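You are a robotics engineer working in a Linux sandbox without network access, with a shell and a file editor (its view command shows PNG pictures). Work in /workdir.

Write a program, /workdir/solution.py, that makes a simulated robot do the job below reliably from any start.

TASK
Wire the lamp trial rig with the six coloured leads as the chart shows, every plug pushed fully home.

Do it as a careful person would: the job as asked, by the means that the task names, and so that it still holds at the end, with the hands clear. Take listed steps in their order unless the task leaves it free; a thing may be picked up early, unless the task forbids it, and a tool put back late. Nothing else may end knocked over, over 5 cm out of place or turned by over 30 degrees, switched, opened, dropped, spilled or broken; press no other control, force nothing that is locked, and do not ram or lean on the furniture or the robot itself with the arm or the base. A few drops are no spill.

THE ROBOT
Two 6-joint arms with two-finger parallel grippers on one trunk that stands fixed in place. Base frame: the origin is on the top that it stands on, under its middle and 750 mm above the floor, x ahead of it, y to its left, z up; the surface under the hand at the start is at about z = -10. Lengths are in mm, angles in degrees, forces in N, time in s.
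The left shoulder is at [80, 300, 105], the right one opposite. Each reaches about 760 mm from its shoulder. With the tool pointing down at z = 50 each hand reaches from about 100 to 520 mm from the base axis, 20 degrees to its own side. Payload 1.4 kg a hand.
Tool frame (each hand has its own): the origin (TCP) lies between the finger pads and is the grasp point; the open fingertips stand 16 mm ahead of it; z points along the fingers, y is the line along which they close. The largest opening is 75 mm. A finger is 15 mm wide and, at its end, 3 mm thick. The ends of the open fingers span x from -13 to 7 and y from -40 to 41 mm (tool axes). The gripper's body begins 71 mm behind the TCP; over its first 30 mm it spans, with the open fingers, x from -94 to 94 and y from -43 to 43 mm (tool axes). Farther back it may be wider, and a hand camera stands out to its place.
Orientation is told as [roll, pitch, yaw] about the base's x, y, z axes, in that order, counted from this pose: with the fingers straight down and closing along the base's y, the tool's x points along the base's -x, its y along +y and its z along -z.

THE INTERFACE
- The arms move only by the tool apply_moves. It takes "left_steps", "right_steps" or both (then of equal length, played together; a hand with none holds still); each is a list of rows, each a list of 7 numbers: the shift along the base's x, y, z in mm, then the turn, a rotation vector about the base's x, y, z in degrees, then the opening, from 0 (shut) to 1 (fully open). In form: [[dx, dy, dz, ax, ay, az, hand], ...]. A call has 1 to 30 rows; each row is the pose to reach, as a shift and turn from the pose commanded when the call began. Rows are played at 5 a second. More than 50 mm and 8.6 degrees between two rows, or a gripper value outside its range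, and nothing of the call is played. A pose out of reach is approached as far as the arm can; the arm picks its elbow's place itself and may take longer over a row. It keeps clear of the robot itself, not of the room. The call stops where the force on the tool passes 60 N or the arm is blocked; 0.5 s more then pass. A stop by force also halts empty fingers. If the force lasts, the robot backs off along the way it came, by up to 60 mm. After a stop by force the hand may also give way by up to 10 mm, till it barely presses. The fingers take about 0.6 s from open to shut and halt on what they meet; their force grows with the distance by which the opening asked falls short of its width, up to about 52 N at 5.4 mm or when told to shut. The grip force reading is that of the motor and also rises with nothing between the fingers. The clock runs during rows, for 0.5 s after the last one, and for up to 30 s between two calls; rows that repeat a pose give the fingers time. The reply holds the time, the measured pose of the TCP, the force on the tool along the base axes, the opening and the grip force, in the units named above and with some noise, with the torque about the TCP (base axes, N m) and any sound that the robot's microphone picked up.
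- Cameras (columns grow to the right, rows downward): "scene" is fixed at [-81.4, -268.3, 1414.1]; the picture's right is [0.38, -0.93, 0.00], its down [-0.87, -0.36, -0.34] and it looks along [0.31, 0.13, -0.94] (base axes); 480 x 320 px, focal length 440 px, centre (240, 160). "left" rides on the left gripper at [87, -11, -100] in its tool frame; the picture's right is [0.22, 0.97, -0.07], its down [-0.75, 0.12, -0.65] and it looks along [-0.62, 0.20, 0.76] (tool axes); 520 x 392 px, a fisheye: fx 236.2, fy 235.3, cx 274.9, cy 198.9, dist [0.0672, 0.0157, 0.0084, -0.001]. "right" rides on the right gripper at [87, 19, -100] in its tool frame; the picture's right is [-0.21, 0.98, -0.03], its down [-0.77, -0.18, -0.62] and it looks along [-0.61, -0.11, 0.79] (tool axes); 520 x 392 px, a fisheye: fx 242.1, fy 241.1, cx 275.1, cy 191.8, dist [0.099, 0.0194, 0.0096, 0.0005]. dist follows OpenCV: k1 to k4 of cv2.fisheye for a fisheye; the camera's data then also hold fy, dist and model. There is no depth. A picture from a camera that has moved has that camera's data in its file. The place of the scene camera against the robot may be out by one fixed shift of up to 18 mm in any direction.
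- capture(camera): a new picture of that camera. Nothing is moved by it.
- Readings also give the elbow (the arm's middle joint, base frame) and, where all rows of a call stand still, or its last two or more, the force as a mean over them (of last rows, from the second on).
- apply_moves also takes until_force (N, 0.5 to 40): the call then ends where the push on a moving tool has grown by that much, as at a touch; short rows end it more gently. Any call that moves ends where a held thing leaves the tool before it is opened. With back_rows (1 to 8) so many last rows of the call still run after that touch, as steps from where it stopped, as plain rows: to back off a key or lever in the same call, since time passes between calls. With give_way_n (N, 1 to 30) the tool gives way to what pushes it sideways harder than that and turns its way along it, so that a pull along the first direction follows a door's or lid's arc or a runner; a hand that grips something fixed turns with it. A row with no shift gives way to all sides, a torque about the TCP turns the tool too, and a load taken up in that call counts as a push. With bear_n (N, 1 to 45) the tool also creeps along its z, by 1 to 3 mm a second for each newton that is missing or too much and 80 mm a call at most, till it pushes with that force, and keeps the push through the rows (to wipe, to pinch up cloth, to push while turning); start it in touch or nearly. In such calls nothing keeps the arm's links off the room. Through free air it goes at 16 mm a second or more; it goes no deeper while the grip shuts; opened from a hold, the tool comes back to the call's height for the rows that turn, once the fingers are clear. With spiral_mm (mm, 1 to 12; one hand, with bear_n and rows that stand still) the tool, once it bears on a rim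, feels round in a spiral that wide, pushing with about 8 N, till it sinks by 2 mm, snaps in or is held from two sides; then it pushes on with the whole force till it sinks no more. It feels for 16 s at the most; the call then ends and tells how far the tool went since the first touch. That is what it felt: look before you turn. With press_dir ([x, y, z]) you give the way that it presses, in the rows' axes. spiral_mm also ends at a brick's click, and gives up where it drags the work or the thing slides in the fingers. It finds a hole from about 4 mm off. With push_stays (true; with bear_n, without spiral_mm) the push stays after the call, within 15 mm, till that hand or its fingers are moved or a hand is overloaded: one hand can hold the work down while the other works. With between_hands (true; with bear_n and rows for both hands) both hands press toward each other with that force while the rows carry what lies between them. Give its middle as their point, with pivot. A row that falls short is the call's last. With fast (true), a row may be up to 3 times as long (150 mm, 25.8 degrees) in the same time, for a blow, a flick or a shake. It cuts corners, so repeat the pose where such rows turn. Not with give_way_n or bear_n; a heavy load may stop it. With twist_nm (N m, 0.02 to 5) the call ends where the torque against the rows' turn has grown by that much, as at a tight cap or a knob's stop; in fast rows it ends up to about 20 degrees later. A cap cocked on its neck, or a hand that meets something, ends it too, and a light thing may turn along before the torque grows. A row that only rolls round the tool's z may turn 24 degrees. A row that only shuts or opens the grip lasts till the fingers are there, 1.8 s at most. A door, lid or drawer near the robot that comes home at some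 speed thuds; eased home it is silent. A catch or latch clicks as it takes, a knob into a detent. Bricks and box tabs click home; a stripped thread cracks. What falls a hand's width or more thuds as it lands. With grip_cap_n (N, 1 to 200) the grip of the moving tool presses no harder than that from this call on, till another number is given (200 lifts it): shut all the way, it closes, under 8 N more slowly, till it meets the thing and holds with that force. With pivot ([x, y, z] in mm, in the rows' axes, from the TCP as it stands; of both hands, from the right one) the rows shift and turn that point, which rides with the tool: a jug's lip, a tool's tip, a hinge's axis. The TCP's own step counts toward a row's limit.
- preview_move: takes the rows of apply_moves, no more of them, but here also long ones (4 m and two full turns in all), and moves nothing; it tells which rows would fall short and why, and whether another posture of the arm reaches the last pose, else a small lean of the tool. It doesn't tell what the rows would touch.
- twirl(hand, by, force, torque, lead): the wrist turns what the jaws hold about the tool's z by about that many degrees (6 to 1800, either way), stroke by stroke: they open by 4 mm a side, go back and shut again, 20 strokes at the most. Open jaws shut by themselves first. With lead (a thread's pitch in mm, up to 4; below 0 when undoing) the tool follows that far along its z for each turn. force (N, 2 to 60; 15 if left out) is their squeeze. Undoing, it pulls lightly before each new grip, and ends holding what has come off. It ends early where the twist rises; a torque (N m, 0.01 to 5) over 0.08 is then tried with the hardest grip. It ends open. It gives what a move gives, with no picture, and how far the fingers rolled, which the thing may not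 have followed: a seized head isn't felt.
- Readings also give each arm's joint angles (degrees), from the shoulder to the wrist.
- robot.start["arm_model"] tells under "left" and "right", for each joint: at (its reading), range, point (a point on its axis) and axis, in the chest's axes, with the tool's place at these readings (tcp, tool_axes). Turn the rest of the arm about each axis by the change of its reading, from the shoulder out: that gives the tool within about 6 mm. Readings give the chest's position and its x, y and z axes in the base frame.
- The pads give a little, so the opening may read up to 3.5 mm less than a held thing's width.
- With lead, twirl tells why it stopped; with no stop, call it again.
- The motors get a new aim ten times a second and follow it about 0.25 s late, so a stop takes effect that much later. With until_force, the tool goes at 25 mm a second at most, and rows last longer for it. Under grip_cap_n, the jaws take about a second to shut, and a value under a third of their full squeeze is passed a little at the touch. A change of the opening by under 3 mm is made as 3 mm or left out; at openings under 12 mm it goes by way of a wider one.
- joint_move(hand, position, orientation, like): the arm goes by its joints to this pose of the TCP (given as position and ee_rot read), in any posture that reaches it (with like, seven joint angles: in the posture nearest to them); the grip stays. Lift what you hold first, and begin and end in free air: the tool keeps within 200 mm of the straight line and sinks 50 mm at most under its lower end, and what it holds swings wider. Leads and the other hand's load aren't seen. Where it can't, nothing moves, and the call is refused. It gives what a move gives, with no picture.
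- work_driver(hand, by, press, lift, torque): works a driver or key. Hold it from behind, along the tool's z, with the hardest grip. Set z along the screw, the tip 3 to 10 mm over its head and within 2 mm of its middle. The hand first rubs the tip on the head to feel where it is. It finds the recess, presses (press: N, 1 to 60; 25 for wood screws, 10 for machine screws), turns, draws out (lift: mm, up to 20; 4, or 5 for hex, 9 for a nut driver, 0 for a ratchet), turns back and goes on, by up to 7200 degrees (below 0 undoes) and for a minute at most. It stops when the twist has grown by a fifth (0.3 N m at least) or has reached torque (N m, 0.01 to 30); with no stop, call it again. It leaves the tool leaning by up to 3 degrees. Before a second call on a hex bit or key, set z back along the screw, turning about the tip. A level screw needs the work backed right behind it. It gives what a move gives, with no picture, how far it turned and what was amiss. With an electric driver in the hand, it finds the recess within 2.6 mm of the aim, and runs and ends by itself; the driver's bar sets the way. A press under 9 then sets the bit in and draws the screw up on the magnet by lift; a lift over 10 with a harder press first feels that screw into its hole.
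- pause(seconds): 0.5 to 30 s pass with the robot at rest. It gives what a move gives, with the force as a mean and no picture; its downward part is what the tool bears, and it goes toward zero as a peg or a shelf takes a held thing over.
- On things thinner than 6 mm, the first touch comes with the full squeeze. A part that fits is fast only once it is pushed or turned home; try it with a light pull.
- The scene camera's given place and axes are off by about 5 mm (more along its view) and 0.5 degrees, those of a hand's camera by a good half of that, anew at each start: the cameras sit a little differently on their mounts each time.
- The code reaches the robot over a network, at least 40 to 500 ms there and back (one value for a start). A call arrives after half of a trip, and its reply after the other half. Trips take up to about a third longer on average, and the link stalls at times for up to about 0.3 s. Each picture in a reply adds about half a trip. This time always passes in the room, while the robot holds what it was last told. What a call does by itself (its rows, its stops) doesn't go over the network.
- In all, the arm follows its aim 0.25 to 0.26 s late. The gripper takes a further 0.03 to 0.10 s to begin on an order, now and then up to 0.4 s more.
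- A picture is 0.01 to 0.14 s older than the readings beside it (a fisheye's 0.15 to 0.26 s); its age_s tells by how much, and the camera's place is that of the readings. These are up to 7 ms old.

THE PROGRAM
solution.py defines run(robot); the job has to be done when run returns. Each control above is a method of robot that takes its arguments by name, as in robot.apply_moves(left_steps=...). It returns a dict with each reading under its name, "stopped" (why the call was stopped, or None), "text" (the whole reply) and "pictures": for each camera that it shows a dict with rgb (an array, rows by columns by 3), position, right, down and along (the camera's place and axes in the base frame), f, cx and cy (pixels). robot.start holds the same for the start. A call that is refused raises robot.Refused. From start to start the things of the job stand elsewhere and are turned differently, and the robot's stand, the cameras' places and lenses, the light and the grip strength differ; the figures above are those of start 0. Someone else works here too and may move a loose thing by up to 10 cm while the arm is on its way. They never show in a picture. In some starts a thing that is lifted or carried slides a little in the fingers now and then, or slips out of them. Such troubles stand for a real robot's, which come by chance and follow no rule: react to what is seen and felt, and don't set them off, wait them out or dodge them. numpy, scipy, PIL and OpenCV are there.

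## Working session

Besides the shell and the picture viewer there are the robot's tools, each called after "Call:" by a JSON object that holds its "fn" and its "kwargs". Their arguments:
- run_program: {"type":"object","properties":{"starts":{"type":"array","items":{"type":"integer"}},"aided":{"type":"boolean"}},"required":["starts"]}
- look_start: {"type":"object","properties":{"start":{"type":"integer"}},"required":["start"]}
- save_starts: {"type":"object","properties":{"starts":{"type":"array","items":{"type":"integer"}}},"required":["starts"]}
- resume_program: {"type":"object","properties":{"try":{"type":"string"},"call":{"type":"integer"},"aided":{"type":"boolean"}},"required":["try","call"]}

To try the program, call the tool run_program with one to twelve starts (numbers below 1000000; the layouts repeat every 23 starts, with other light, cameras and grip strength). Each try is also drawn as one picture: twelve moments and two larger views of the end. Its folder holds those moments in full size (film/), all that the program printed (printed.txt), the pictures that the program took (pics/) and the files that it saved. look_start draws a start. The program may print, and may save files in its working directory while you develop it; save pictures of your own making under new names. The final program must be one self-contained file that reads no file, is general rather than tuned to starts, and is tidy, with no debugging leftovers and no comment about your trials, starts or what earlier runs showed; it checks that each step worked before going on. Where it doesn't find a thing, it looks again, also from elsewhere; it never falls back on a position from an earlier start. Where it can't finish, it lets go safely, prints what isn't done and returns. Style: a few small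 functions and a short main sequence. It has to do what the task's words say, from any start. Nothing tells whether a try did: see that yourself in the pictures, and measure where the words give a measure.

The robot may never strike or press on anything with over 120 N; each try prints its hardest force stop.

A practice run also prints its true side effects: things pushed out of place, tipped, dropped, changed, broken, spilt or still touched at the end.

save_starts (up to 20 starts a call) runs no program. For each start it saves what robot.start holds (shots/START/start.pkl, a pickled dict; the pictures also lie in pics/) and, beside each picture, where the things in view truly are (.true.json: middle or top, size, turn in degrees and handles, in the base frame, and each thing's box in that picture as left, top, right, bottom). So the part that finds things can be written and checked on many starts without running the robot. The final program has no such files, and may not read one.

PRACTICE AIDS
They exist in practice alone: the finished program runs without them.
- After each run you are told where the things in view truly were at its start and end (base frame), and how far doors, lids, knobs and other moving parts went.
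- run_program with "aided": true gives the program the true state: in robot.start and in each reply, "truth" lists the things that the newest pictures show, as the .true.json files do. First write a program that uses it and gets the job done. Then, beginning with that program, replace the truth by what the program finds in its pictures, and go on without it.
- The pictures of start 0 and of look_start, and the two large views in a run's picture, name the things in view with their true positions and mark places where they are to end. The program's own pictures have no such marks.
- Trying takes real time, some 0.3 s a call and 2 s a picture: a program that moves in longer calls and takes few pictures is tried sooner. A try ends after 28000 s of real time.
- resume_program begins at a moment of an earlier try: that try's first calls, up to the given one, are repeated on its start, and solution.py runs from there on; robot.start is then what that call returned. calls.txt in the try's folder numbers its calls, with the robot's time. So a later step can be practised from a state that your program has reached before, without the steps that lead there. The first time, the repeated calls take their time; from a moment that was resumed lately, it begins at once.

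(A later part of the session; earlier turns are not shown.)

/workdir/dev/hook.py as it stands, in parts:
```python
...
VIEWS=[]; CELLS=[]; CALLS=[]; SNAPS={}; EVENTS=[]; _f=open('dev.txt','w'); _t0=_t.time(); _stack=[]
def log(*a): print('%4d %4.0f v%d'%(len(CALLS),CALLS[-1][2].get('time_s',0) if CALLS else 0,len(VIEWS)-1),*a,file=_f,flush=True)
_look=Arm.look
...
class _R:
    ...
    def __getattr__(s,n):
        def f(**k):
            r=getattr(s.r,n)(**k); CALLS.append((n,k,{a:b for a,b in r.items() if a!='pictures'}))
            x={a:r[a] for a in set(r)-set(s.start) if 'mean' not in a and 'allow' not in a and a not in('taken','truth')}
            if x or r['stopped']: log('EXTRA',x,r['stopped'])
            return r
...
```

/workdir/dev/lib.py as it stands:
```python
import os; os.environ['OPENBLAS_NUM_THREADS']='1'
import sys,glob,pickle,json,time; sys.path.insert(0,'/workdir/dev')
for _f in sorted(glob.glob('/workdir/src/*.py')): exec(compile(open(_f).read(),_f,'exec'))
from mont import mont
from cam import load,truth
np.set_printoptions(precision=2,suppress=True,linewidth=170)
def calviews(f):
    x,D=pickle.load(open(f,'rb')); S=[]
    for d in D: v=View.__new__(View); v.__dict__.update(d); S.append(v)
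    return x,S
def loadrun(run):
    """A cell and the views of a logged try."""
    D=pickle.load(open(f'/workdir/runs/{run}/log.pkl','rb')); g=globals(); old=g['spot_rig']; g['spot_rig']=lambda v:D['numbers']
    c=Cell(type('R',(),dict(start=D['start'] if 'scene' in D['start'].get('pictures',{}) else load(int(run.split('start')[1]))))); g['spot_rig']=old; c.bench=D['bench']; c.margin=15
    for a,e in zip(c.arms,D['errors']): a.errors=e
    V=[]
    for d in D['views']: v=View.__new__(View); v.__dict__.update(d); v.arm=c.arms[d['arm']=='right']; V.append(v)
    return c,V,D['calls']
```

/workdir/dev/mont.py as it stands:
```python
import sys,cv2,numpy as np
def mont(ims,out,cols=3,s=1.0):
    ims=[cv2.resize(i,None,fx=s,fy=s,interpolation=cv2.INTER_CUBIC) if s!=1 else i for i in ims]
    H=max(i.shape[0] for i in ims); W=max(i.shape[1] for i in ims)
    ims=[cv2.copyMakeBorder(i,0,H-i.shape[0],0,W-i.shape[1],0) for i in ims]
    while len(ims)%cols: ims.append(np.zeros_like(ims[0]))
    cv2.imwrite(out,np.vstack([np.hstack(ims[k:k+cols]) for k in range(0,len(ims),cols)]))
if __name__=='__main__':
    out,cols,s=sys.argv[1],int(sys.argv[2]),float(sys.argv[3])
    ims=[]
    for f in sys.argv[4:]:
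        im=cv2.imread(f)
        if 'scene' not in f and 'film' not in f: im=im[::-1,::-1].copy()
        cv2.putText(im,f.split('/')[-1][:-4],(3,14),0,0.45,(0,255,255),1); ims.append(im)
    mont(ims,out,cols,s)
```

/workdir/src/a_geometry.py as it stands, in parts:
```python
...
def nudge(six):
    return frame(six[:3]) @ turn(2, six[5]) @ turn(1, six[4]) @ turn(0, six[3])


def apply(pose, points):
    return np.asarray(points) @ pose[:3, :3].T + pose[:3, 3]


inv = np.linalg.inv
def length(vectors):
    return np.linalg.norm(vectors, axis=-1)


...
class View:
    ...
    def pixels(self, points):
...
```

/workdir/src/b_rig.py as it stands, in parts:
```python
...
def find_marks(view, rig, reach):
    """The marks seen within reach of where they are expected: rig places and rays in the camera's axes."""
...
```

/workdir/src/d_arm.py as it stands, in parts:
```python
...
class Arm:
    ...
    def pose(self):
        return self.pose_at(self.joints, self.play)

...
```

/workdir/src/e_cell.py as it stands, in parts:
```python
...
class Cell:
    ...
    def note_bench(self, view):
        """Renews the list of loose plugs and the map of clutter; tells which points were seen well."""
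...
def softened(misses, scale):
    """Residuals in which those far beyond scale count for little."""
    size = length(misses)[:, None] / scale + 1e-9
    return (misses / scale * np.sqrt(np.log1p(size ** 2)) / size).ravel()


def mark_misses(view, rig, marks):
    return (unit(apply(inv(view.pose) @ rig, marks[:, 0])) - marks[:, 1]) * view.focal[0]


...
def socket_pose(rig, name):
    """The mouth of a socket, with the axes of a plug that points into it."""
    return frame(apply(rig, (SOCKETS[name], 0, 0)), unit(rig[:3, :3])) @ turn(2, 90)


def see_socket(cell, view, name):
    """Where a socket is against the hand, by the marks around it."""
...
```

```bash
cd /workdir && grep -v '    F' runs/014_start0/dev.txt | cut -c1-170; grep '    F' runs/014_start0/dev.txt | awk '{$1=$2=$3=""; printf "%s;", $0}' | sed 's/  */ /g; s/tip//g' | cut -c1-3000
```

```text
  53    0 v23 == step [brown]
  53    0 v23 plan  [brown(296,226,-1|107) 0.90 SUPPLY OUT left(t0,l0) (301,333,-1|65)]
  56    0 v24 hover  brown(297,226,-1|110) 0.87
  60  126 v24 take 12.2 [-19.2   0.    7.8]
  64  132 v24 lay  None
  64  132 v24 == step [brown]
  64  132 v24 plan  [brown(301,333,-1|65) 0.87 SUPPLY OUT left(t40,l0) None]
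  66    0 v25 hover  brown(299,333,-1|72) 0.82
  70  141 v25 take 12.2 [-21.9   0.   29.1]
  78  151 v28 EXTRA {'heard': 'snap'} None
  80  153 v29 push_in [SUPPLY OUT 0 [0 -0.50]] True
  82  156 v29 == step [brown]
  82  156 v29 plan  [brown(350,-37,-1|-99) 0.88 SURGE IN left(t20,l0) (255,-8,-1|-114)]
  84    0 v30 hover  None
  84    0 v30 == step [brown]
  86    0 v31 look_at [[185.2 236.1  -7.5]] 
  88    0 v32 look_at [[177.9 314.7  -7.5]] 
  90    0 v33 look_at [[231.7 161.1  -7.5]] 
  90    0 v33 plan  [brown(318,62,-1|-66) 0.82 SURGE IN left(t35,l0) None]
  92    0 v34 hover  brown(320,62,-1|-65) 0.82
  96  180 v34 take 12.1 [-20.7   0.   24.6]
 104  190 v37 EXTRA {'heard': 'snap'} None
 106  192 v38 push_in [SURGE IN 0 [0 -0.50]] True
 108  194 v38 == step [purple]
 108  194 v38 plan  [purple(279,36,-1|-124) 0.87 DRIVER DIM left(t35,l0) None]
 110    0 v39 hover  purple(281,33,-1|-121) 0.83
 114  207 v39 take 12.1 [-22.8   0.   26.7]
 130  225 v45 EXTRA {'heard': 'snap'} None
 132  227 v46 push_in [DRIVER DIM 0 [0 -0.50]] True
 134  230 v46 == step [purple]
 134  230 v46 plan  [purple(186,266,-1|156) 0.83 DUSK OUT left(t35,l0)F (294,308,-1|49)]
 136    0 v47 hover  None
 136    0 v47 == step [purple]
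 136    0 v47 plan  [purple(216,138,-1|114) 0.81 DUSK OUT right(t35,l0) None]
 139    0 v48 hover  purple(217,140,-1|114) 0.85
 143  251 v48 take 12.0 [-20.9   0.   26. ]
 165  274 v57 EXTRA {'stopped in row 5 (right hand)': 'the arm was blocked; the commanded pose is now the measured one', 'stops so far': 1} stopped in row 5 (right hand):
 165  274 v57 TROUBLE the right arm stopped: stopped in row 5 (right hand): the arm was blocked; the commanded pose is now the measured one
 166  276 v57 EXTRA {'stops so far': 1} None
 167  278 v57 EXTRA {'stops so far': 1} None
 168  279 v57 EXTRA {'stops so far': 1} None
 169  280 v57 EXTRA {'stops so far': 1} None
 169  280 v57 let_go  None
 169  280 v57 == step [purple]
 170  283 v57 EXTRA {'stops so far': 1} None
 171  284 v57 EXTRA {'stops so far': 1} None
 172    0 v58 look_at [[205.7  13.1  -7.5]] 
 172    0 v58 plan  [purple(307,119,-1|54) 0.85 DUSK OUT left(t35,l0) None]
 173  288 v58 EXTRA {'stops so far': 1} None
 174  292 v58 EXTRA {'stops so far': 1} None
 175    0 v59 hover  purple(306,122,-1|56) 0.84
 176  293 v59 EXTRA {'stops so far': 1} None
 177  295 v59 EXTRA {'stops so far': 1} None
 178  296 v59 EXTRA {'stops so far': 1} None
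 179  298 v59 EXTRA {'stops so far': 1} None
 179  298 v59 take 11.9 [-20.5   0.   28.9]
 180  300 v59 EXTRA {'stops so far': 1} None
 181  302 v59 EXTRA {'stops so far': 1} None
 183  304 v60 EXTRA {'stops so far': 1} None
 185  305 v61 EXTRA {'stops so far': 1} None
 186  306 v61 EXTRA {'stops so far': 1} None
 188  308 v62 EXTRA {'stops so far': 1} None
 189  309 v62 EXTRA {'stops so far': 1} None
 191  310 v63 EXTRA {'stops so far': 1} None
 193  312 v64 EXTRA {'stops so far': 1, 'heard': 'snap'} None
 195  314 v65 EXTRA {'stops so far': 1} None
 195  314 v65 push_in [DUSK OUT 0 [0 -0.50]] True
 196  316 v65 EXTRA {'stops so far': 1} None
 197  317 v65 EXTRA {'stops so far': 1} None
 197  317 v65 == step [black]
 197  317 v65 TROUBLE the black plug can't be reached
 197  317 v65 let_go  None
 197  317 v65 == step [black]
 197  317 v65 TROUBLE the black plug can't be reached
 197  317 v65 let_go  None
 197  317 v65 == step [black]
 197  317 v65 TROUBLE the black plug can't be reached
 197  317 v65 let_go  None
 197  317 v65 == step [black]
 197  317 v65 TROUBLE the black plug can't be reached
 197  317 v65 let_go  None
 197  317 v65 == step [black]
 197  317 v65 TROUBLE the black plug can't be reached
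 197  317 v65 let_go  None
 197  317 v65 == step [black]
 197  317 v65 TROUBLE the black plug can't be reached
 197  317 v65 let_go  None
 197  317 v65 == step [black]
 197  317 v65 TROUBLE the black plug can't be reached
 197  317 v65 let_go  None
 197  317 v65 == step [black]
 197  317 v65 TROUBLE the black plug can't be reached
 197  317 v65 let_go  None
 197  317 v65 == step [black]
 197  317 v65 TROUBLE the black plug can't be reached
 197  317 v65 let_go  None
 197  317 v65 == step [black]
 197  317 v65 TROUBLE the black plug can't be reached
 197  317 v65 let_go  None
 197  317 v65 == step [yellow]
 197  317 v65 plan  [yellow(392,-146,-1|44) 0.87 DRIVER 2 right(t35,l0) None]
 198  320 v65 EXTRA {'stops so far': 1} None
 199  324 v65 EXTRA {'stops so far': 1} None
 200    0 v66 hover  yellow(392,-146,-1|44) 0.84
 201  326 v66 EXTRA {'stops so far': 1} None
 202  328 v66 EXTRA {'stops so far': 1} None
 203  329 v66 EXTRA {'stops so far': 1} None
 204  330 v66 EXTRA {'stops so far': 1} None
 204  330 v66 take 12.0 [-20.2   0.   25.9]
 205  332 v66 EXTRA {'stops so far': 1} None
 206  334 v66 EXTRA {'stops so far': 1} None
 208  336 v67 EXTRA {'stops so far': 1} None
 210  337 v68 EXTRA {'stops so far': 1} None
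 211  338 v68 EXTRA {'stops so far': 1} None
 213  340 v69 EXTRA {'stops so far': 1} None
 215  342 v70 EXTRA {'stops so far': 1} None
 217  343 v71 EXTRA {'stops so far': 1, 'heard': 'snap'} None
 219  346 v72 EXTRA {'stops so far': 1} None
 219  346 v72 push_in [DRIVER 2 0 [0 -0.50]] True
 220  347 v72 EXTRA {'stops so far': 1} None
 221  348 v72 EXTRA {'stops so far': 1} None
 221  348 v72 == step [yellow]
 221  348 v72 plan  [yellow(347,-421,-1|-60) 0.87 WARM IN right(t35,l0) None]
 222  351 v72 EXTRA {'stops so far': 1} None
 223    0 v73 hover  None
 223    0 v73 == step [yellow]
 223    0 v73 plan  [yellow(324,-364,-1|-73) 0.79 WARM IN right(t35,l0) None]
 224  354 v73 EXTRA {'stops so far': 1} None
 225    0 v74 hover  yellow(324,-362,-1|-74) 0.83
 226  356 v74 EXTRA {'stops so far': 1} None
 227  357 v74 EXTRA {'stops so far': 1} None
 228  358 v74 EXTRA {'stops so far': 1} None
 229  360 v74 EXTRA {'stops so far': 1} None
 229  360 v74 take 12.1 [-22.7   0.   25.9]
 230  364 v74 EXTRA {'stops so far': 1} None
 231  366 v74 EXTRA {'stops so far': 1} None
 233  367 v75 EXTRA {'stops so far': 1} None
 235  369 v76 EXTRA {'stops so far': 1} None
 237  371 v77 EXTRA {'stops so far': 1} None
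 239  372 v78 EXTRA {'stops so far': 1, 'heard': 'snap'} None
 241  375 v79 EXTRA {'stops so far': 1} None
 241  375 v79 push_in [WARM IN 0 [0 -0.50]] True
 242  376 v79 EXTRA {'stops so far': 1} None
 243  378 v79 EXTRA {'stops so far': 1} None
 243  378 v79 == step [white]
 243  378 v79 plan  [white(276,-131,-1|112) 0.74 DRIVER 3 right(t35,l0) None]
 244  383 v79 EXTRA {'stops so far': 1} None
 245    0 v80 hover  white(273,-127,-1|115) 0.84
 246  384 v80 EXTRA {'stops so far': 1} None
 247  386 v80 EXTRA {'stops so far': 1} None
 248  388 v80 EXTRA {'stops so far': 1} None
 249  389 v80 EXTRA {'stops so far': 1} None
 249  389 v80 take 12.1 [-23.4   0.   26.6]
 250  394 v80 EXTRA {'stops so far': 1} None
 251  396 v80 EXTRA {'stops so far': 1} None
 253  397 v81 EXTRA {'stops so far': 1} None
 255  398 v82 EXTRA {'stops so far': 1} None
 256  400 v82 EXTRA {'stops so far': 1} None
 258  401 v83 EXTRA {'stops so far': 1} None
 259  402 v83 EXTRA {'stops so far': 1} None
 261  404 v84 EXTRA {'stops so far': 1} None
 263  406 v85 EXTRA {'stops so far': 1, 'heard': 'snap'} None
 265  408 v86 EXTRA {'stops so far': 1} None
 265  408 v86 push_in [DRIVER 3 0 [0 -0.50]] True
 266  409 v86 EXTRA {'stops so far': 1} None
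 267  410 v86 EXTRA {'stops so far': 1} None
 267  410 v86 == step [white]
 267  410 v86 plan  [white(302,-536,-1|-99) 0.83 AMBER IN right(t35,l0) None]
 268  415 v86 EXTRA {'stops so far': 1} None
 269    0 v87 hover  None
 269    0 v87 == step [white]
 269    0 v87 plan  [white(291,-485,-1|-96) 0.81 AMBER IN right(t35,l0) None]
 270  417 v87 EXTRA {'stops so far': 1} None
 271    0 v88 hover  white(291,-485,-1|-95) 0.75
 272  419 v88 EXTRA {'stops so far': 1} None
 273  420 v88 EXTRA {'stops so far': 1} None
 274  422 v88 EXTRA {'stops so far': 1} None
 275  423 v88 EXTRA {'stops so far': 1} None
 275  423 v88 take 12.1 [-22.3   0.   25.8]
 276  428 v88 EXTRA {'stops so far': 1} None
 277  430 v88 EXTRA {'stops so far': 1} None
 279  431 v89 EXTRA {'stops so far': 1} None
 281  432 v90 EXTRA {'stops so far': 1} None
 282  434 v90 EXTRA {'stops so far': 1} None
 284  435 v91 EXTRA {'stops so far': 1} None
 286  437 v92 EXTRA {'stops so far': 1} None
 288  438 v93 EXTRA {'stops so far': 1, 'heard': 'snap'} None
 290  441 v94 EXTRA {'stops so far': 1} None
 290  441 v94 push_in [AMBER IN 0 [0 -0.50]] True
 291  442 v94 EXTRA {'stops so far': 1} None
 292  443 v94 EXTRA {'stops so far': 1} None
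 292  443 v94 == step [red]
 292  443 v94 plan  [red(198,-40,-1|81) 0.85 DRIVER 1 right(t35,l0) None]
 293  447 v94 EXTRA {'stops so far': 1} None
 294    0 v95 hover  red(198,-38,-1|82) 0.84
 295  449 v95 EXTRA {'stops so far': 1} None
 296  451 v95 EXTRA {'stops so far': 1} None
 297  452 v95 EXTRA {'stops so far': 1} None
 298  454 v95 EXTRA {'stops so far': 1} None
 298  454 v95 take 12.2 [-16.4   0.   27.2]
 299  457 v95 EXTRA {'stops so far': 1} None
 300  459 v95 EXTRA {'stops so far': 1} None
 302  460 v96 EXTRA {'stops so far': 1} None
 304  462 v97 EXTRA {'stops so far': 1} None
 305  463 v97 EXTRA {'stops so far': 1} None
 307  464 v98 EXTRA {'stops so far': 1} None
 308  465 v98 EXTRA {'stops so far': 1} None
 310  467 v99 EXTRA {'stops so far': 1} None
 312  468 v100 EXTRA {'stops so far': 1} None
 314  470 v101 EXTRA {'stops so far': 1, 'heard': 'snap'} None
 316  472 v102 EXTRA {'stops so far': 1} None
 316  472 v102 push_in [DRIVER 1 0 [0 -0.50]] True
 317  474 v102 EXTRA {'stops so far': 1} None
 318  475 v102 EXTRA {'stops so far': 1} None
 318  475 v102 == step [red]
 318  475 v102 plan  [red(184,-415,-1|-36) 0.86 COOL IN right(t-20,l0) (220,-338,-1|47)]
 319  479 v102 EXTRA {'stops so far': 1} None
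 320    0 v103 hover  None
 320    0 v103 == step [red]
 320    0 v103 plan  [red(185,-385,-1|-96) 0.88 COOL IN right(t35,l0) None]
 321  483 v103 EXTRA {'stops so far': 1} None
 322    0 v104 hover  red(186,-386,-1|-94) 0.82
 323  485 v104 EXTRA {'stops so far': 1} None
 324  487 v104 EXTRA {'stops so far': 1} None
 325  488 v104 EXTRA {'stops so far': 1} None
 326  490 v104 EXTRA {'stops so far': 1} None
 326  490 v104 take 12.1 [-22.3   0.   26.9]
 327  494 v104 EXTRA {'stops so far': 1} None
 328  496 v104 EXTRA {'stops so far': 1} None
 330  497 v105 EXTRA {'stops so far': 1} None
 332  499 v106 EXTRA {'stops so far': 1} None
 333  500 v106 EXTRA {'stops so far': 1} None
 335  502 v107 EXTRA {'stops so far': 1} None
 337  503 v108 EXTRA {'stops so far': 1} None
 339  505 v109 EXTRA {'stops so far': 1, 'heard': 'snap'} None
 341  508 v110 EXTRA {'stops so far': 1} None
 341  508 v110 push_in [COOL IN 0 [0 -0.50]] True
 342  509 v110 EXTRA {'stops so far': 1} None
 343  510 v110 EXTRA {'stops so far': 1} None
 344  513 v110 EXTRA {'stops so far': 1} None
 344  513 v110 end ['DRIVER IN', 'SURGE OUT'] real 585
 F 0  [-9.4 -1.7 -0.9]; F 1.5  [ 0.8 0.1 -0.6]; F 7  [ 5.4 -0.2 0.8]; F 12  [10.7 -0.7 0.7]; F 0  [-12.5 -1.3 1.1]; F 1.5  [-0.9 -0.5 -0.1]; F 7  [ 3.2 -0.1 1.6]; F 12  [ 9.5 -0.1 1.7]; F 0  [-11.7 -2. 3.4]; F 1.5  [-0.5 2. 3.1]; F 1.5  [ 0.1 -1.7 1.9]; F 1.5  [ 0.8 1.7 -0.4]; F 7  [4.1 0.7 0.8]; F 12  [ 8.1 -0.6 0.4]; F 17  [12.8 -0.6 0.4]; F 0  [-11.3 3.5 3.8]; F 1.5  [-1.1 0.7 2.4]; F 1.5  [-3. -1.4 -3.3]; F 1.5  [-0.7 5. 5.4]; F 7  [0.7 5.8 6.8]; F 12  [1.1 5.8 6.7]; F 17  [5. 3.1 6.2]; F 23  [7.3 1.8 5.9]; F 30  [10.6 -1.6 5.7]; F 0  [-10.4 0.6 -0.2]; F 1.5  [1.5 2. 3.5]; F 1.5  [ 1.5 4. -2.3]; F 1.5  [ 0.1 1. -1.1]; F 7  [ 5.4 -0.3 0.7]; F 12  [10.9 -0.4 0.7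]; F 40  [-12. 0.6 -0.3]; F 1.5  [ 1.2 -2.2 1.2]; F 1.5  [-0.3 0. -0.3]; F 7  [3.1 0.2 1.1]; F 12  [ 5.8 -0.6 0.5]; F 17  [10.9 -0.7 0.7]; F 0  [-8.2 -1. 1.3]; F 1.5  [ 1.2 -0.9 0.5]; F 7  [ 2.8 -0.9 1.4]; F 12  [ 7.8 -0.9 0.6]; F 17  [10.2 -0.9 0.7]; F 0  [-9. 2.1 2.1]; F 1.5  [-1.2 1.3 1.8]; F 1.5  [-0.8 1.5 -1.1]; F 1.5  [ 0.1 -0.7 -1.4]; F 7  [ 5.1 -0.9 0.3]; F 12  [11.1 -0.9 0.6]; F 0  [-9.4 1.4 -0.5]; F 1.5  [1.1 0.6 2. ]; F 1.5  [ 0.9 -0.5 0.1]; F 7  [ 6.3 -1.7 2.7]; F 12  [11.3 0.3 0.4]; F 17  [16.5 0.6 0.6]; F 0  [-13.7 -1.4 -3.1]; F 1.5  [-2.1 -1. 0.6]; F 1.5  [-0.8 0.1 2.1]; F 1.5  [-0.2 0.8 -0.1]; F 7  [3.9 0.1 0.5]; F 12  [ 9.1 -0.4 0.4]; F 17  [11. -0.5 0.4]; F 0  [-10.4 -0.7 0.6]; F 1.5  [-0.7 -2.4 2.3]; F 1.5  [-1.5 0. -0.5]; F 7  [ 1.9 -0.4 1. ]; F 12  [ 5.9 -0.9 -0.5]; F 17  [10.1 -0.9 -0.3];
```

View /workdir/runs/014_start0/film.png

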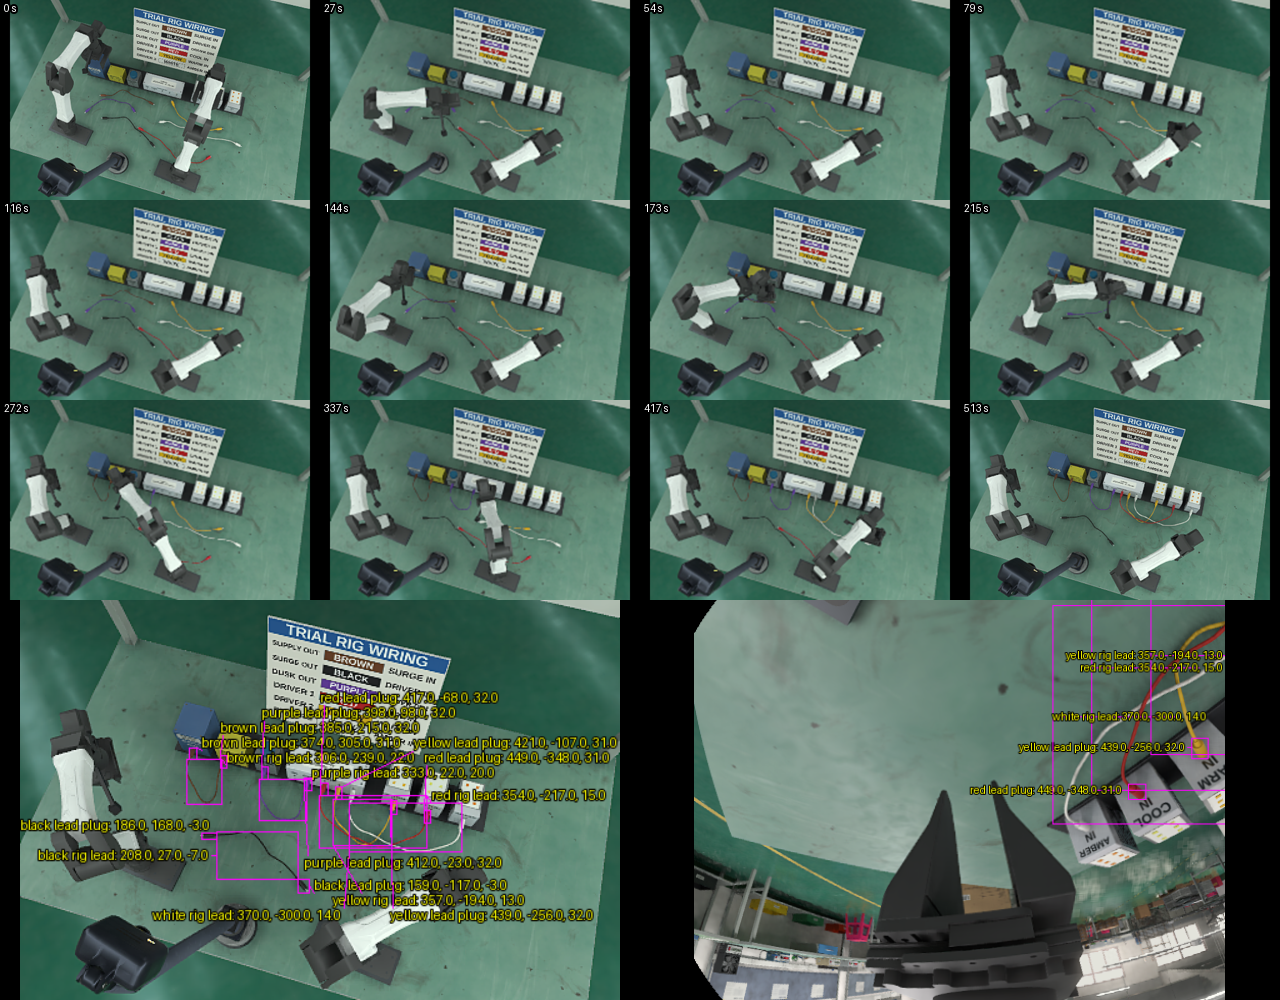

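```bash
cd /workdir && ls runs/014_start0/pics | grep png | sed -n '1,8p;110,120p' | tr '\n' ' '; python3 - <<'EOF'
def sub(f,a,b):
    s=open(f).read(); assert a in s,(f,a); open(f,'w').write(s.replace(a,b))
sub('dev/hook.py',"a not in('taken','truth')","a not in('taken','truth','stops so far')")
sub('dev/hook.py',"CALLS[-1][2].get('time_s',0) if CALLS else 0","max([c[2].get('time_s',0) for c in CALLS[-3:]]+[0])")
sub('dev/lib.py',"    return c,V,D['calls']","""    F=[f for f in sorted(glob.glob(f'/workdir/runs/{run}/pics/*.png'),key=lambda f:int(os.path.basename(f).split('_')[0])) if 'scene' not in f][-len(V):]
    for v,f in zip(V,F):
        v.file=f; assert v.arm.name in os.path.basename(f)
        if v.rgb is None: v.rgb=cv2.imread(f)[...,::-1].copy()
    c.D=D
    return c,V,D['calls']
def show(V,idx,out='/workdir/v/a.png',cols=4,s=1.,crop=None,draw=None):
    ims=[]
    for i in idx:
        im=(255*(V[i].rgb[...,::-1]/255.)**.75).astype(np.uint8); im=cv2.resize(im,None,fx=s,fy=s,interpolation=cv2.INTER_CUBIC)
        if draw:
            for p,col in draw(V[i]):
                for q in V[i].pixels(p).reshape(-1,2): cv2.circle(im,tuple(((q+.5)*s).astype(int)),1,col,-1)
        if crop:
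            x,y=(V[i].pixels(apply(V[i].tool,(0,0,15)))*s).astype(int); w,h=int(crop[0]*s/2),int(crop[1]*s/2); im=im[y-h:y+h,x-w:x+w]
        im=im[::-1,::-1].copy(); cv2.putText(im,str(i),(3,14),0,.5,(0,255,255),1); ims.append(im)
    mont(ims,out,cols)""")
EOF
cd dev; cat > t.py <<'EOF'
from lib import *
c,V,C=loadrun('014_start0')
print([(p[0],p[1][:2,3].round(),round(float(p[2]),2)) for p in c.D['snaps'][197]['plugs']])
show(V,[49,50,51,52,53,54,55,56,57,89,91,92,93,94,95],cols=5,s=2.5,crop=(120,100))
for i in (49,52,54,56,57,89,92,93,94): r=C[V[i].call-2][2]; print(i,r['right_width'],r['right_grasp_force'],r['right_ft_force'],V[i].joints)
EOF
python3 t.py
```

```text
000_left.png 000_right.png 000_scene.png 008_left.png 010_left.png 013_left.png 015_left.png 018_left.png 373_right.png 376_right.png 378_right.png 380_right.png 382_right.png [('yellow', array([ 347., -421.]), 0.87), ('yellow', array([ 392., -146.]), 0.87), ('red', array([ 185., -418.]), 0.85), ('red', array([198., -40.]), 0.85), ('white', array([ 302., -536.]), 0.83), ('black', array([ 13., 259.]), 0.76), ('white', array([ 276., -131.]), 0.74), ('black', array([384.,  10.]), 0.7), ('black', array([390.,  41.]), 0.67), ('black', array([368., 201.]), 0.66), ('black', array([362., 236.]), 0.66), ('black', array([-98.,  62.]), 0.63), ('black', array([370., 160.]), 0.62), ('white', array([ 612., -429.]), 0.62), ('black', array([-110.,  174.]), 0.61), ('black', array([ 144., -129.]), 0.61), ('black', array([392., -53.]), 0.58), ('black', array([ 405., -222.]), 0.58), ('white', array([-32., 132.]), 0.58), ('white', array([   6., -291.]), 0.55), ('black', array([391.,  79.]), 0.55)]
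49 12.0 51.7 [0.8, 0.5, 0.4] [ 58.52  35.52  77.17  39.84 -26.36  48.55]
52 12.0 52.3 [-1.8, -2.2, -0.4] [ 57.92  36.38  76.07  38.71 -26.91  47.56]
54 12.0 51.8 [-12.0, -3.6, -2.1] [ 57.48  37.31  73.76  40.81 -27.41  47.49]
56 12.0 51.8 [-24.6, -3.9, 0.2] [ 57.12  37.36  73.6   40.9  -27.92  47.2 ]
57 12.0 52.2 [-32.8, -5.9, 0.3] [ 56.85  37.79  72.64  41.88 -28.22  47.03]
89 12.0 52.1 [-0.5, -1.4, 0.1] [-26.04   9.51 116.96  20.24  17.48 -27.05]
92 12.0 52.2 [-8.6, -0.1, -1.0] [-25.32  11.21 114.93  18.68  17.73 -26.43]
93 12.0 52.3 [-9.8, 0.7, -3.1] [-24.7   12.14 114.16  18.45  17.78 -25.93]
94 12.0 51.9 [-16.6, -0.3, -1.3] [-24.31  12.61 113.76  17.65  17.91 -25.47]
```

View /workdir/v/a.png

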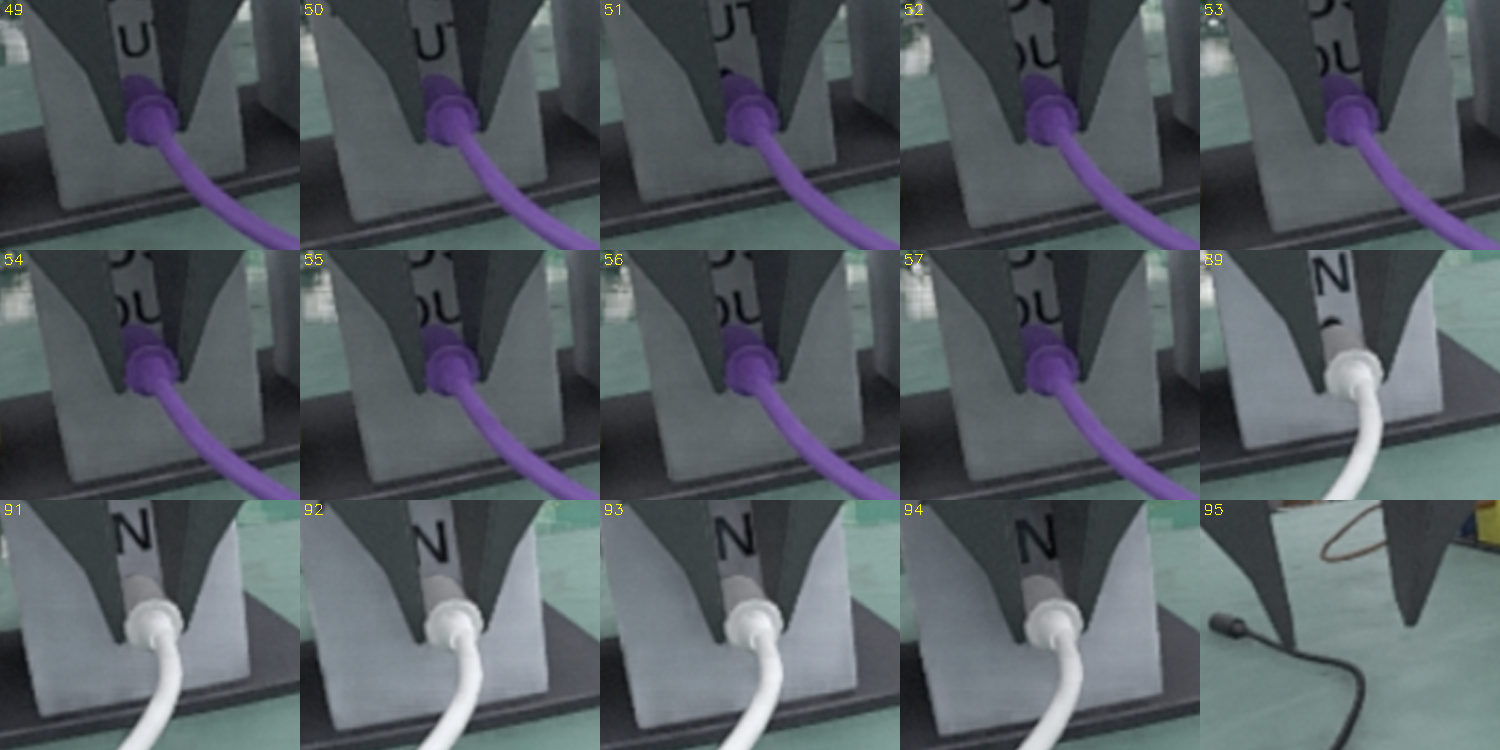

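```bash
cd /workdir/dev; cat > t.py <<'EOF'
from lib import *
c,V,C=loadrun('014_start0')
np.set_printoptions(precision=1)
for e in c.D['events']:
    if e[0]!='push_in' or e[3][2] not in('DUSK OUT','AMBER IN','SURGE IN','DRIVER 2'): continue
    name=e[3][2]; print(name)
    for i,v in enumerate(V):
        if not e[1]<v.call<=e[2]: continue
        m=find_marks(v,c.rig,6); m2=find_marks(v,c.rig,12)
        f=lambda s: (inv(s)@v.tool@v.tip)[:3,3]
        rig=lambda six: v.tool@nudge(six)@inv(v.tool)@c.rig
        r=least_squares(lambda six: np.r_[softened(mark_misses(v,rig(six),m2),.7),six/(10,10,10,2,2,2)],np.zeros(6))
        print(i,len(m),len(m2),'enc',f(socket_pose(c.rig,name)),'cam',f(see_socket(c,v,name)),'loose',f(socket_pose(rig(r.x),name)),r.x[3:],length(mark_misses(v,rig(r.x),m2)).mean().round(2))
show(V,[52,57,91,94],cols=2,s=1.3,draw=lambda v:[(apply(c.rig,find_marks(v,c.rig,12)[:,0]),(0,0,255))])
EOF
python3 t.py
```

```text
SURGE IN
35 7 7 enc [-12.1  -0.8   0.4] cam [-12.5  -1.3   1.1] loose [-12.4  -1.3   1. ] [-0.1  0.5  0. ] 0.13
36 7 7 enc [-0.  -0.1 -0.7] cam [-0.9 -0.5 -0.1] loose [-0.8 -0.5 -0.1] [-0.2  0.4 -0. ] 0.19
37 7 7 enc [4.8 0.3 1.8] cam [ 3.2 -0.1  1.6] loose [3.2 0.  1.6] [-0.2  0.2 -0.2] 0.17
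38 7 7 enc [12.2  0.6  3. ] cam [ 9.5 -0.1  1.7] loose [9.4 0.1 1.7] [-0.3  0.  -0.3] 0.16
DUSK OUT
60 12 12 enc [-9.7  1.6 -0.8] cam [-10.4   0.6  -0.2] loose [-10.3   0.6  -0.3] [-0.2  0.4  0.1] 0.29
61 11 11 enc [2.4 2.8 3.6] cam [1.5 2.  3.5] loose [1.5 2.1 3.5] [-0.2  0.3  0.1] 0.3
62 11 11 enc [ 2.4  4.9 -2.4] cam [ 1.5  4.  -2.3] loose [ 1.5  4.  -2.3] [-0.1  0.3  0. ] 0.31
63 11 11 enc [ 0.9  1.6 -1.1] cam [ 0.1  1.  -1.1] loose [ 0.2  1.  -1.1] [-0.1  0.3 -0. ] 0.32
64 11 11 enc [7.5 1.5 1.2] cam [ 5.4 -0.3  0.7] loose [ 5.3 -0.2  0.7] [-0.3  0.2 -0.2] 0.33
65 9 11 enc [13.6  1.7  2. ] cam [10.9 -0.4  0.7] loose [10.4 -0.2  0.8] [-0.4  0.2 -0.4] 0.32
DRIVER 2
67 9 9 enc [-12.1   0.1  -0.9] cam [-12.    0.6  -0.3] loose [-11.6   0.9  -0.5] [-0.2  0.6 -0.4] 0.15
68 9 9 enc [ 1.6 -2.3  1. ] cam [ 1.2 -2.2  1.2] loose [ 1.4 -2.   1.1] [-0.3  0.5 -0.3] 0.14
69 9 9 enc [-0.6  0.6 -0.5] cam [-0.3  0.  -0.3] loose [ 0.   0.2 -0.4] [-0.4  0.5 -0.4] 0.15
70 9 9 enc [ 4.1 -1.5  1.8] cam [3.1 0.2 1.1] loose [3.2 0.3 1.1] [-0.1  0.4 -0.2] 0.16
71 9 9 enc [ 8.  -2.9  2.2] cam [ 5.8 -0.6  0.5] loose [ 5.8 -0.5  0.5] [ 0.1  0.3 -0.1] 0.16
72 8 10 enc [13.7 -4.   2.8] cam [10.9 -0.7  0.7] loose [10.4 -0.6  0.7] [0.2 0.1 0. ] 0.23
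AMBER IN
89 4 4 enc [-10.    0.9  -0.9] cam [-9.4  1.4 -0.5] loose [-9.1  1.6 -0.4] [-0.2  0.3 -0.1] 0.14
90 4 4 enc [0.6 0.1 1.9] cam [1.1 0.6 2. ] loose [1.4 0.9 1.8] [ 0.   0.4 -0.2] 0.14
91 3 3 enc [ 1.  -1.8 -0.3] cam [ 0.9 -0.5  0.1] loose [2.2 0.  0.4] [-0.3  0.1  0.2] 0.1
92 3 3 enc [ 6.3 -1.6  3.3] cam [ 6.3 -1.7  2.7] loose [ 6.4 -1.8  3.2] [-0.3  0.1  0.2] 0.12
93 3 3 enc [11.7  0.3  1.9] cam [11.3  0.3  0.4] loose [10.7 -0.1  0.8] [-0.2  0.   0.2] 0.07
94 3 3 enc [17.1  0.6  2.8] cam [16.5  0.6  0.6] loose [15.5  0.1  0.9] [-0.1 -0.1  0.2] 0.17
```

View /workdir/v/a.png

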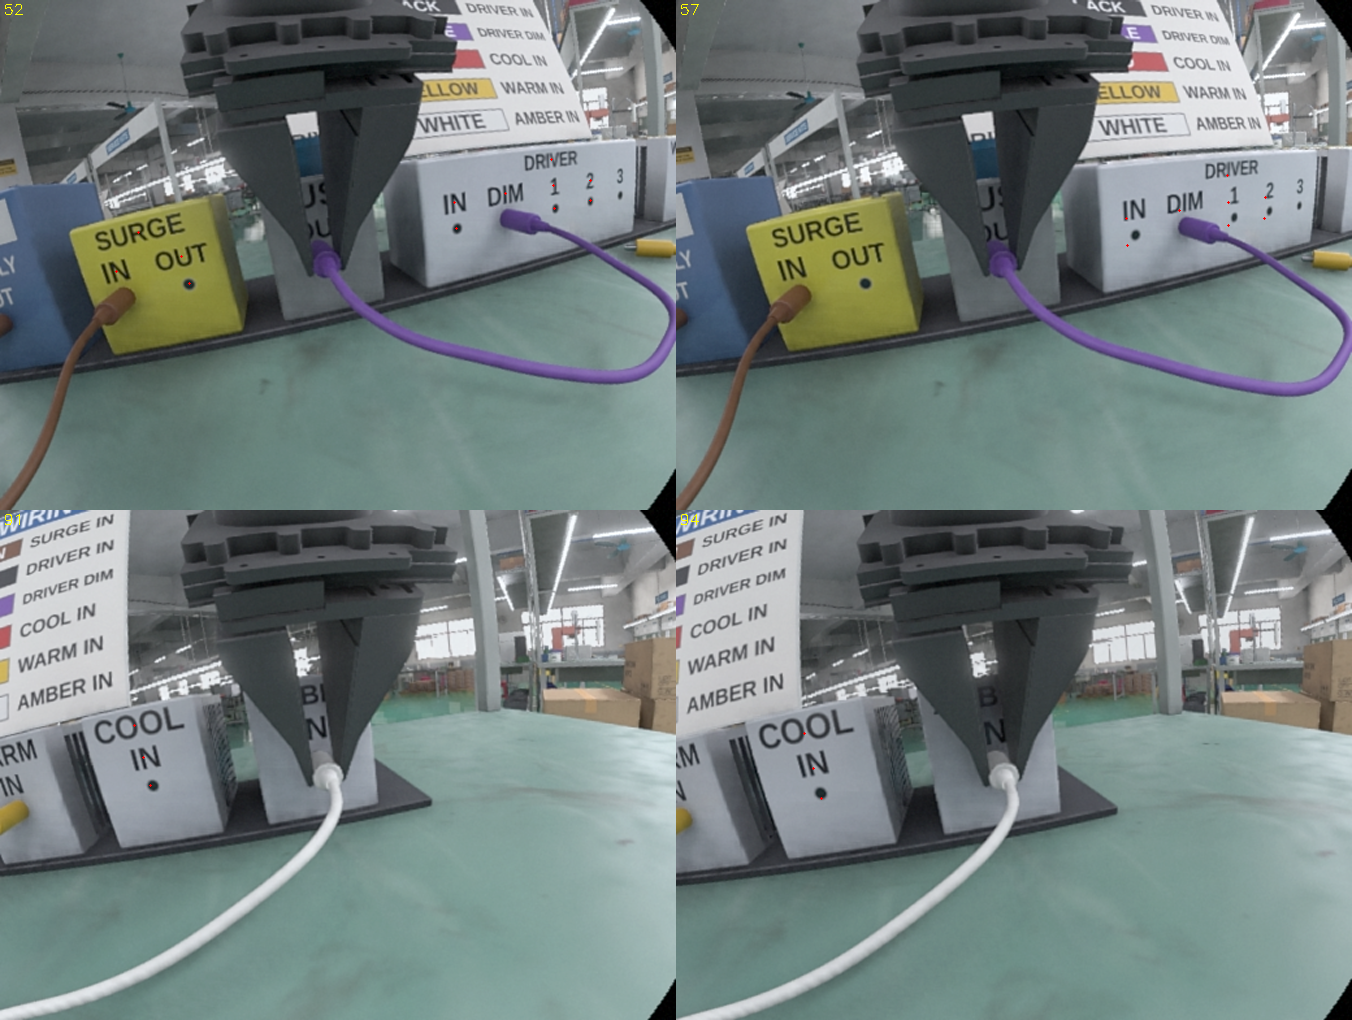

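```bash
cd /workdir/dev; cat > t.py <<'EOF'
from lib import *
c,V,C=loadrun('014_start0')
ims=[]
for i,v in enumerate(V[:48]):
    if v.tip is not None: continue
    c.plugs=[]; c.filled=v.filled; t=time.time(); c.note_bench(v)
    for p in c.plugs:
        if p.colour in('black','white'):
            x,y=v.pixels(p.pose[:3,3]); M=np.array([[4,0,80-4*x],[0,4,80-4*y]]); im=cv2.warpAffine((255*(v.rgb[...,::-1]/255.)**.75).astype(np.uint8),M,(160,160),flags=cv2.INTER_CUBIC)
            for q in v.pixels(apply(p.pose,[(0,0,0),(21,0,0)])): cv2.circle(im,tuple((M@[*q,1]).astype(int)),2,(0,0,255),-1)
            cv2.putText(im,'%d %.2f %d,%d'%(i,p.score,*p.pose[:2,3]),(2,12),0,.45,(0,255,255)); ims.append(im)
print(time.time()-t,len(ims))
mont(ims,'/workdir/v/a.png',9)
EOF
python3 t.py
```

```text
0.26452183723449707 54
```

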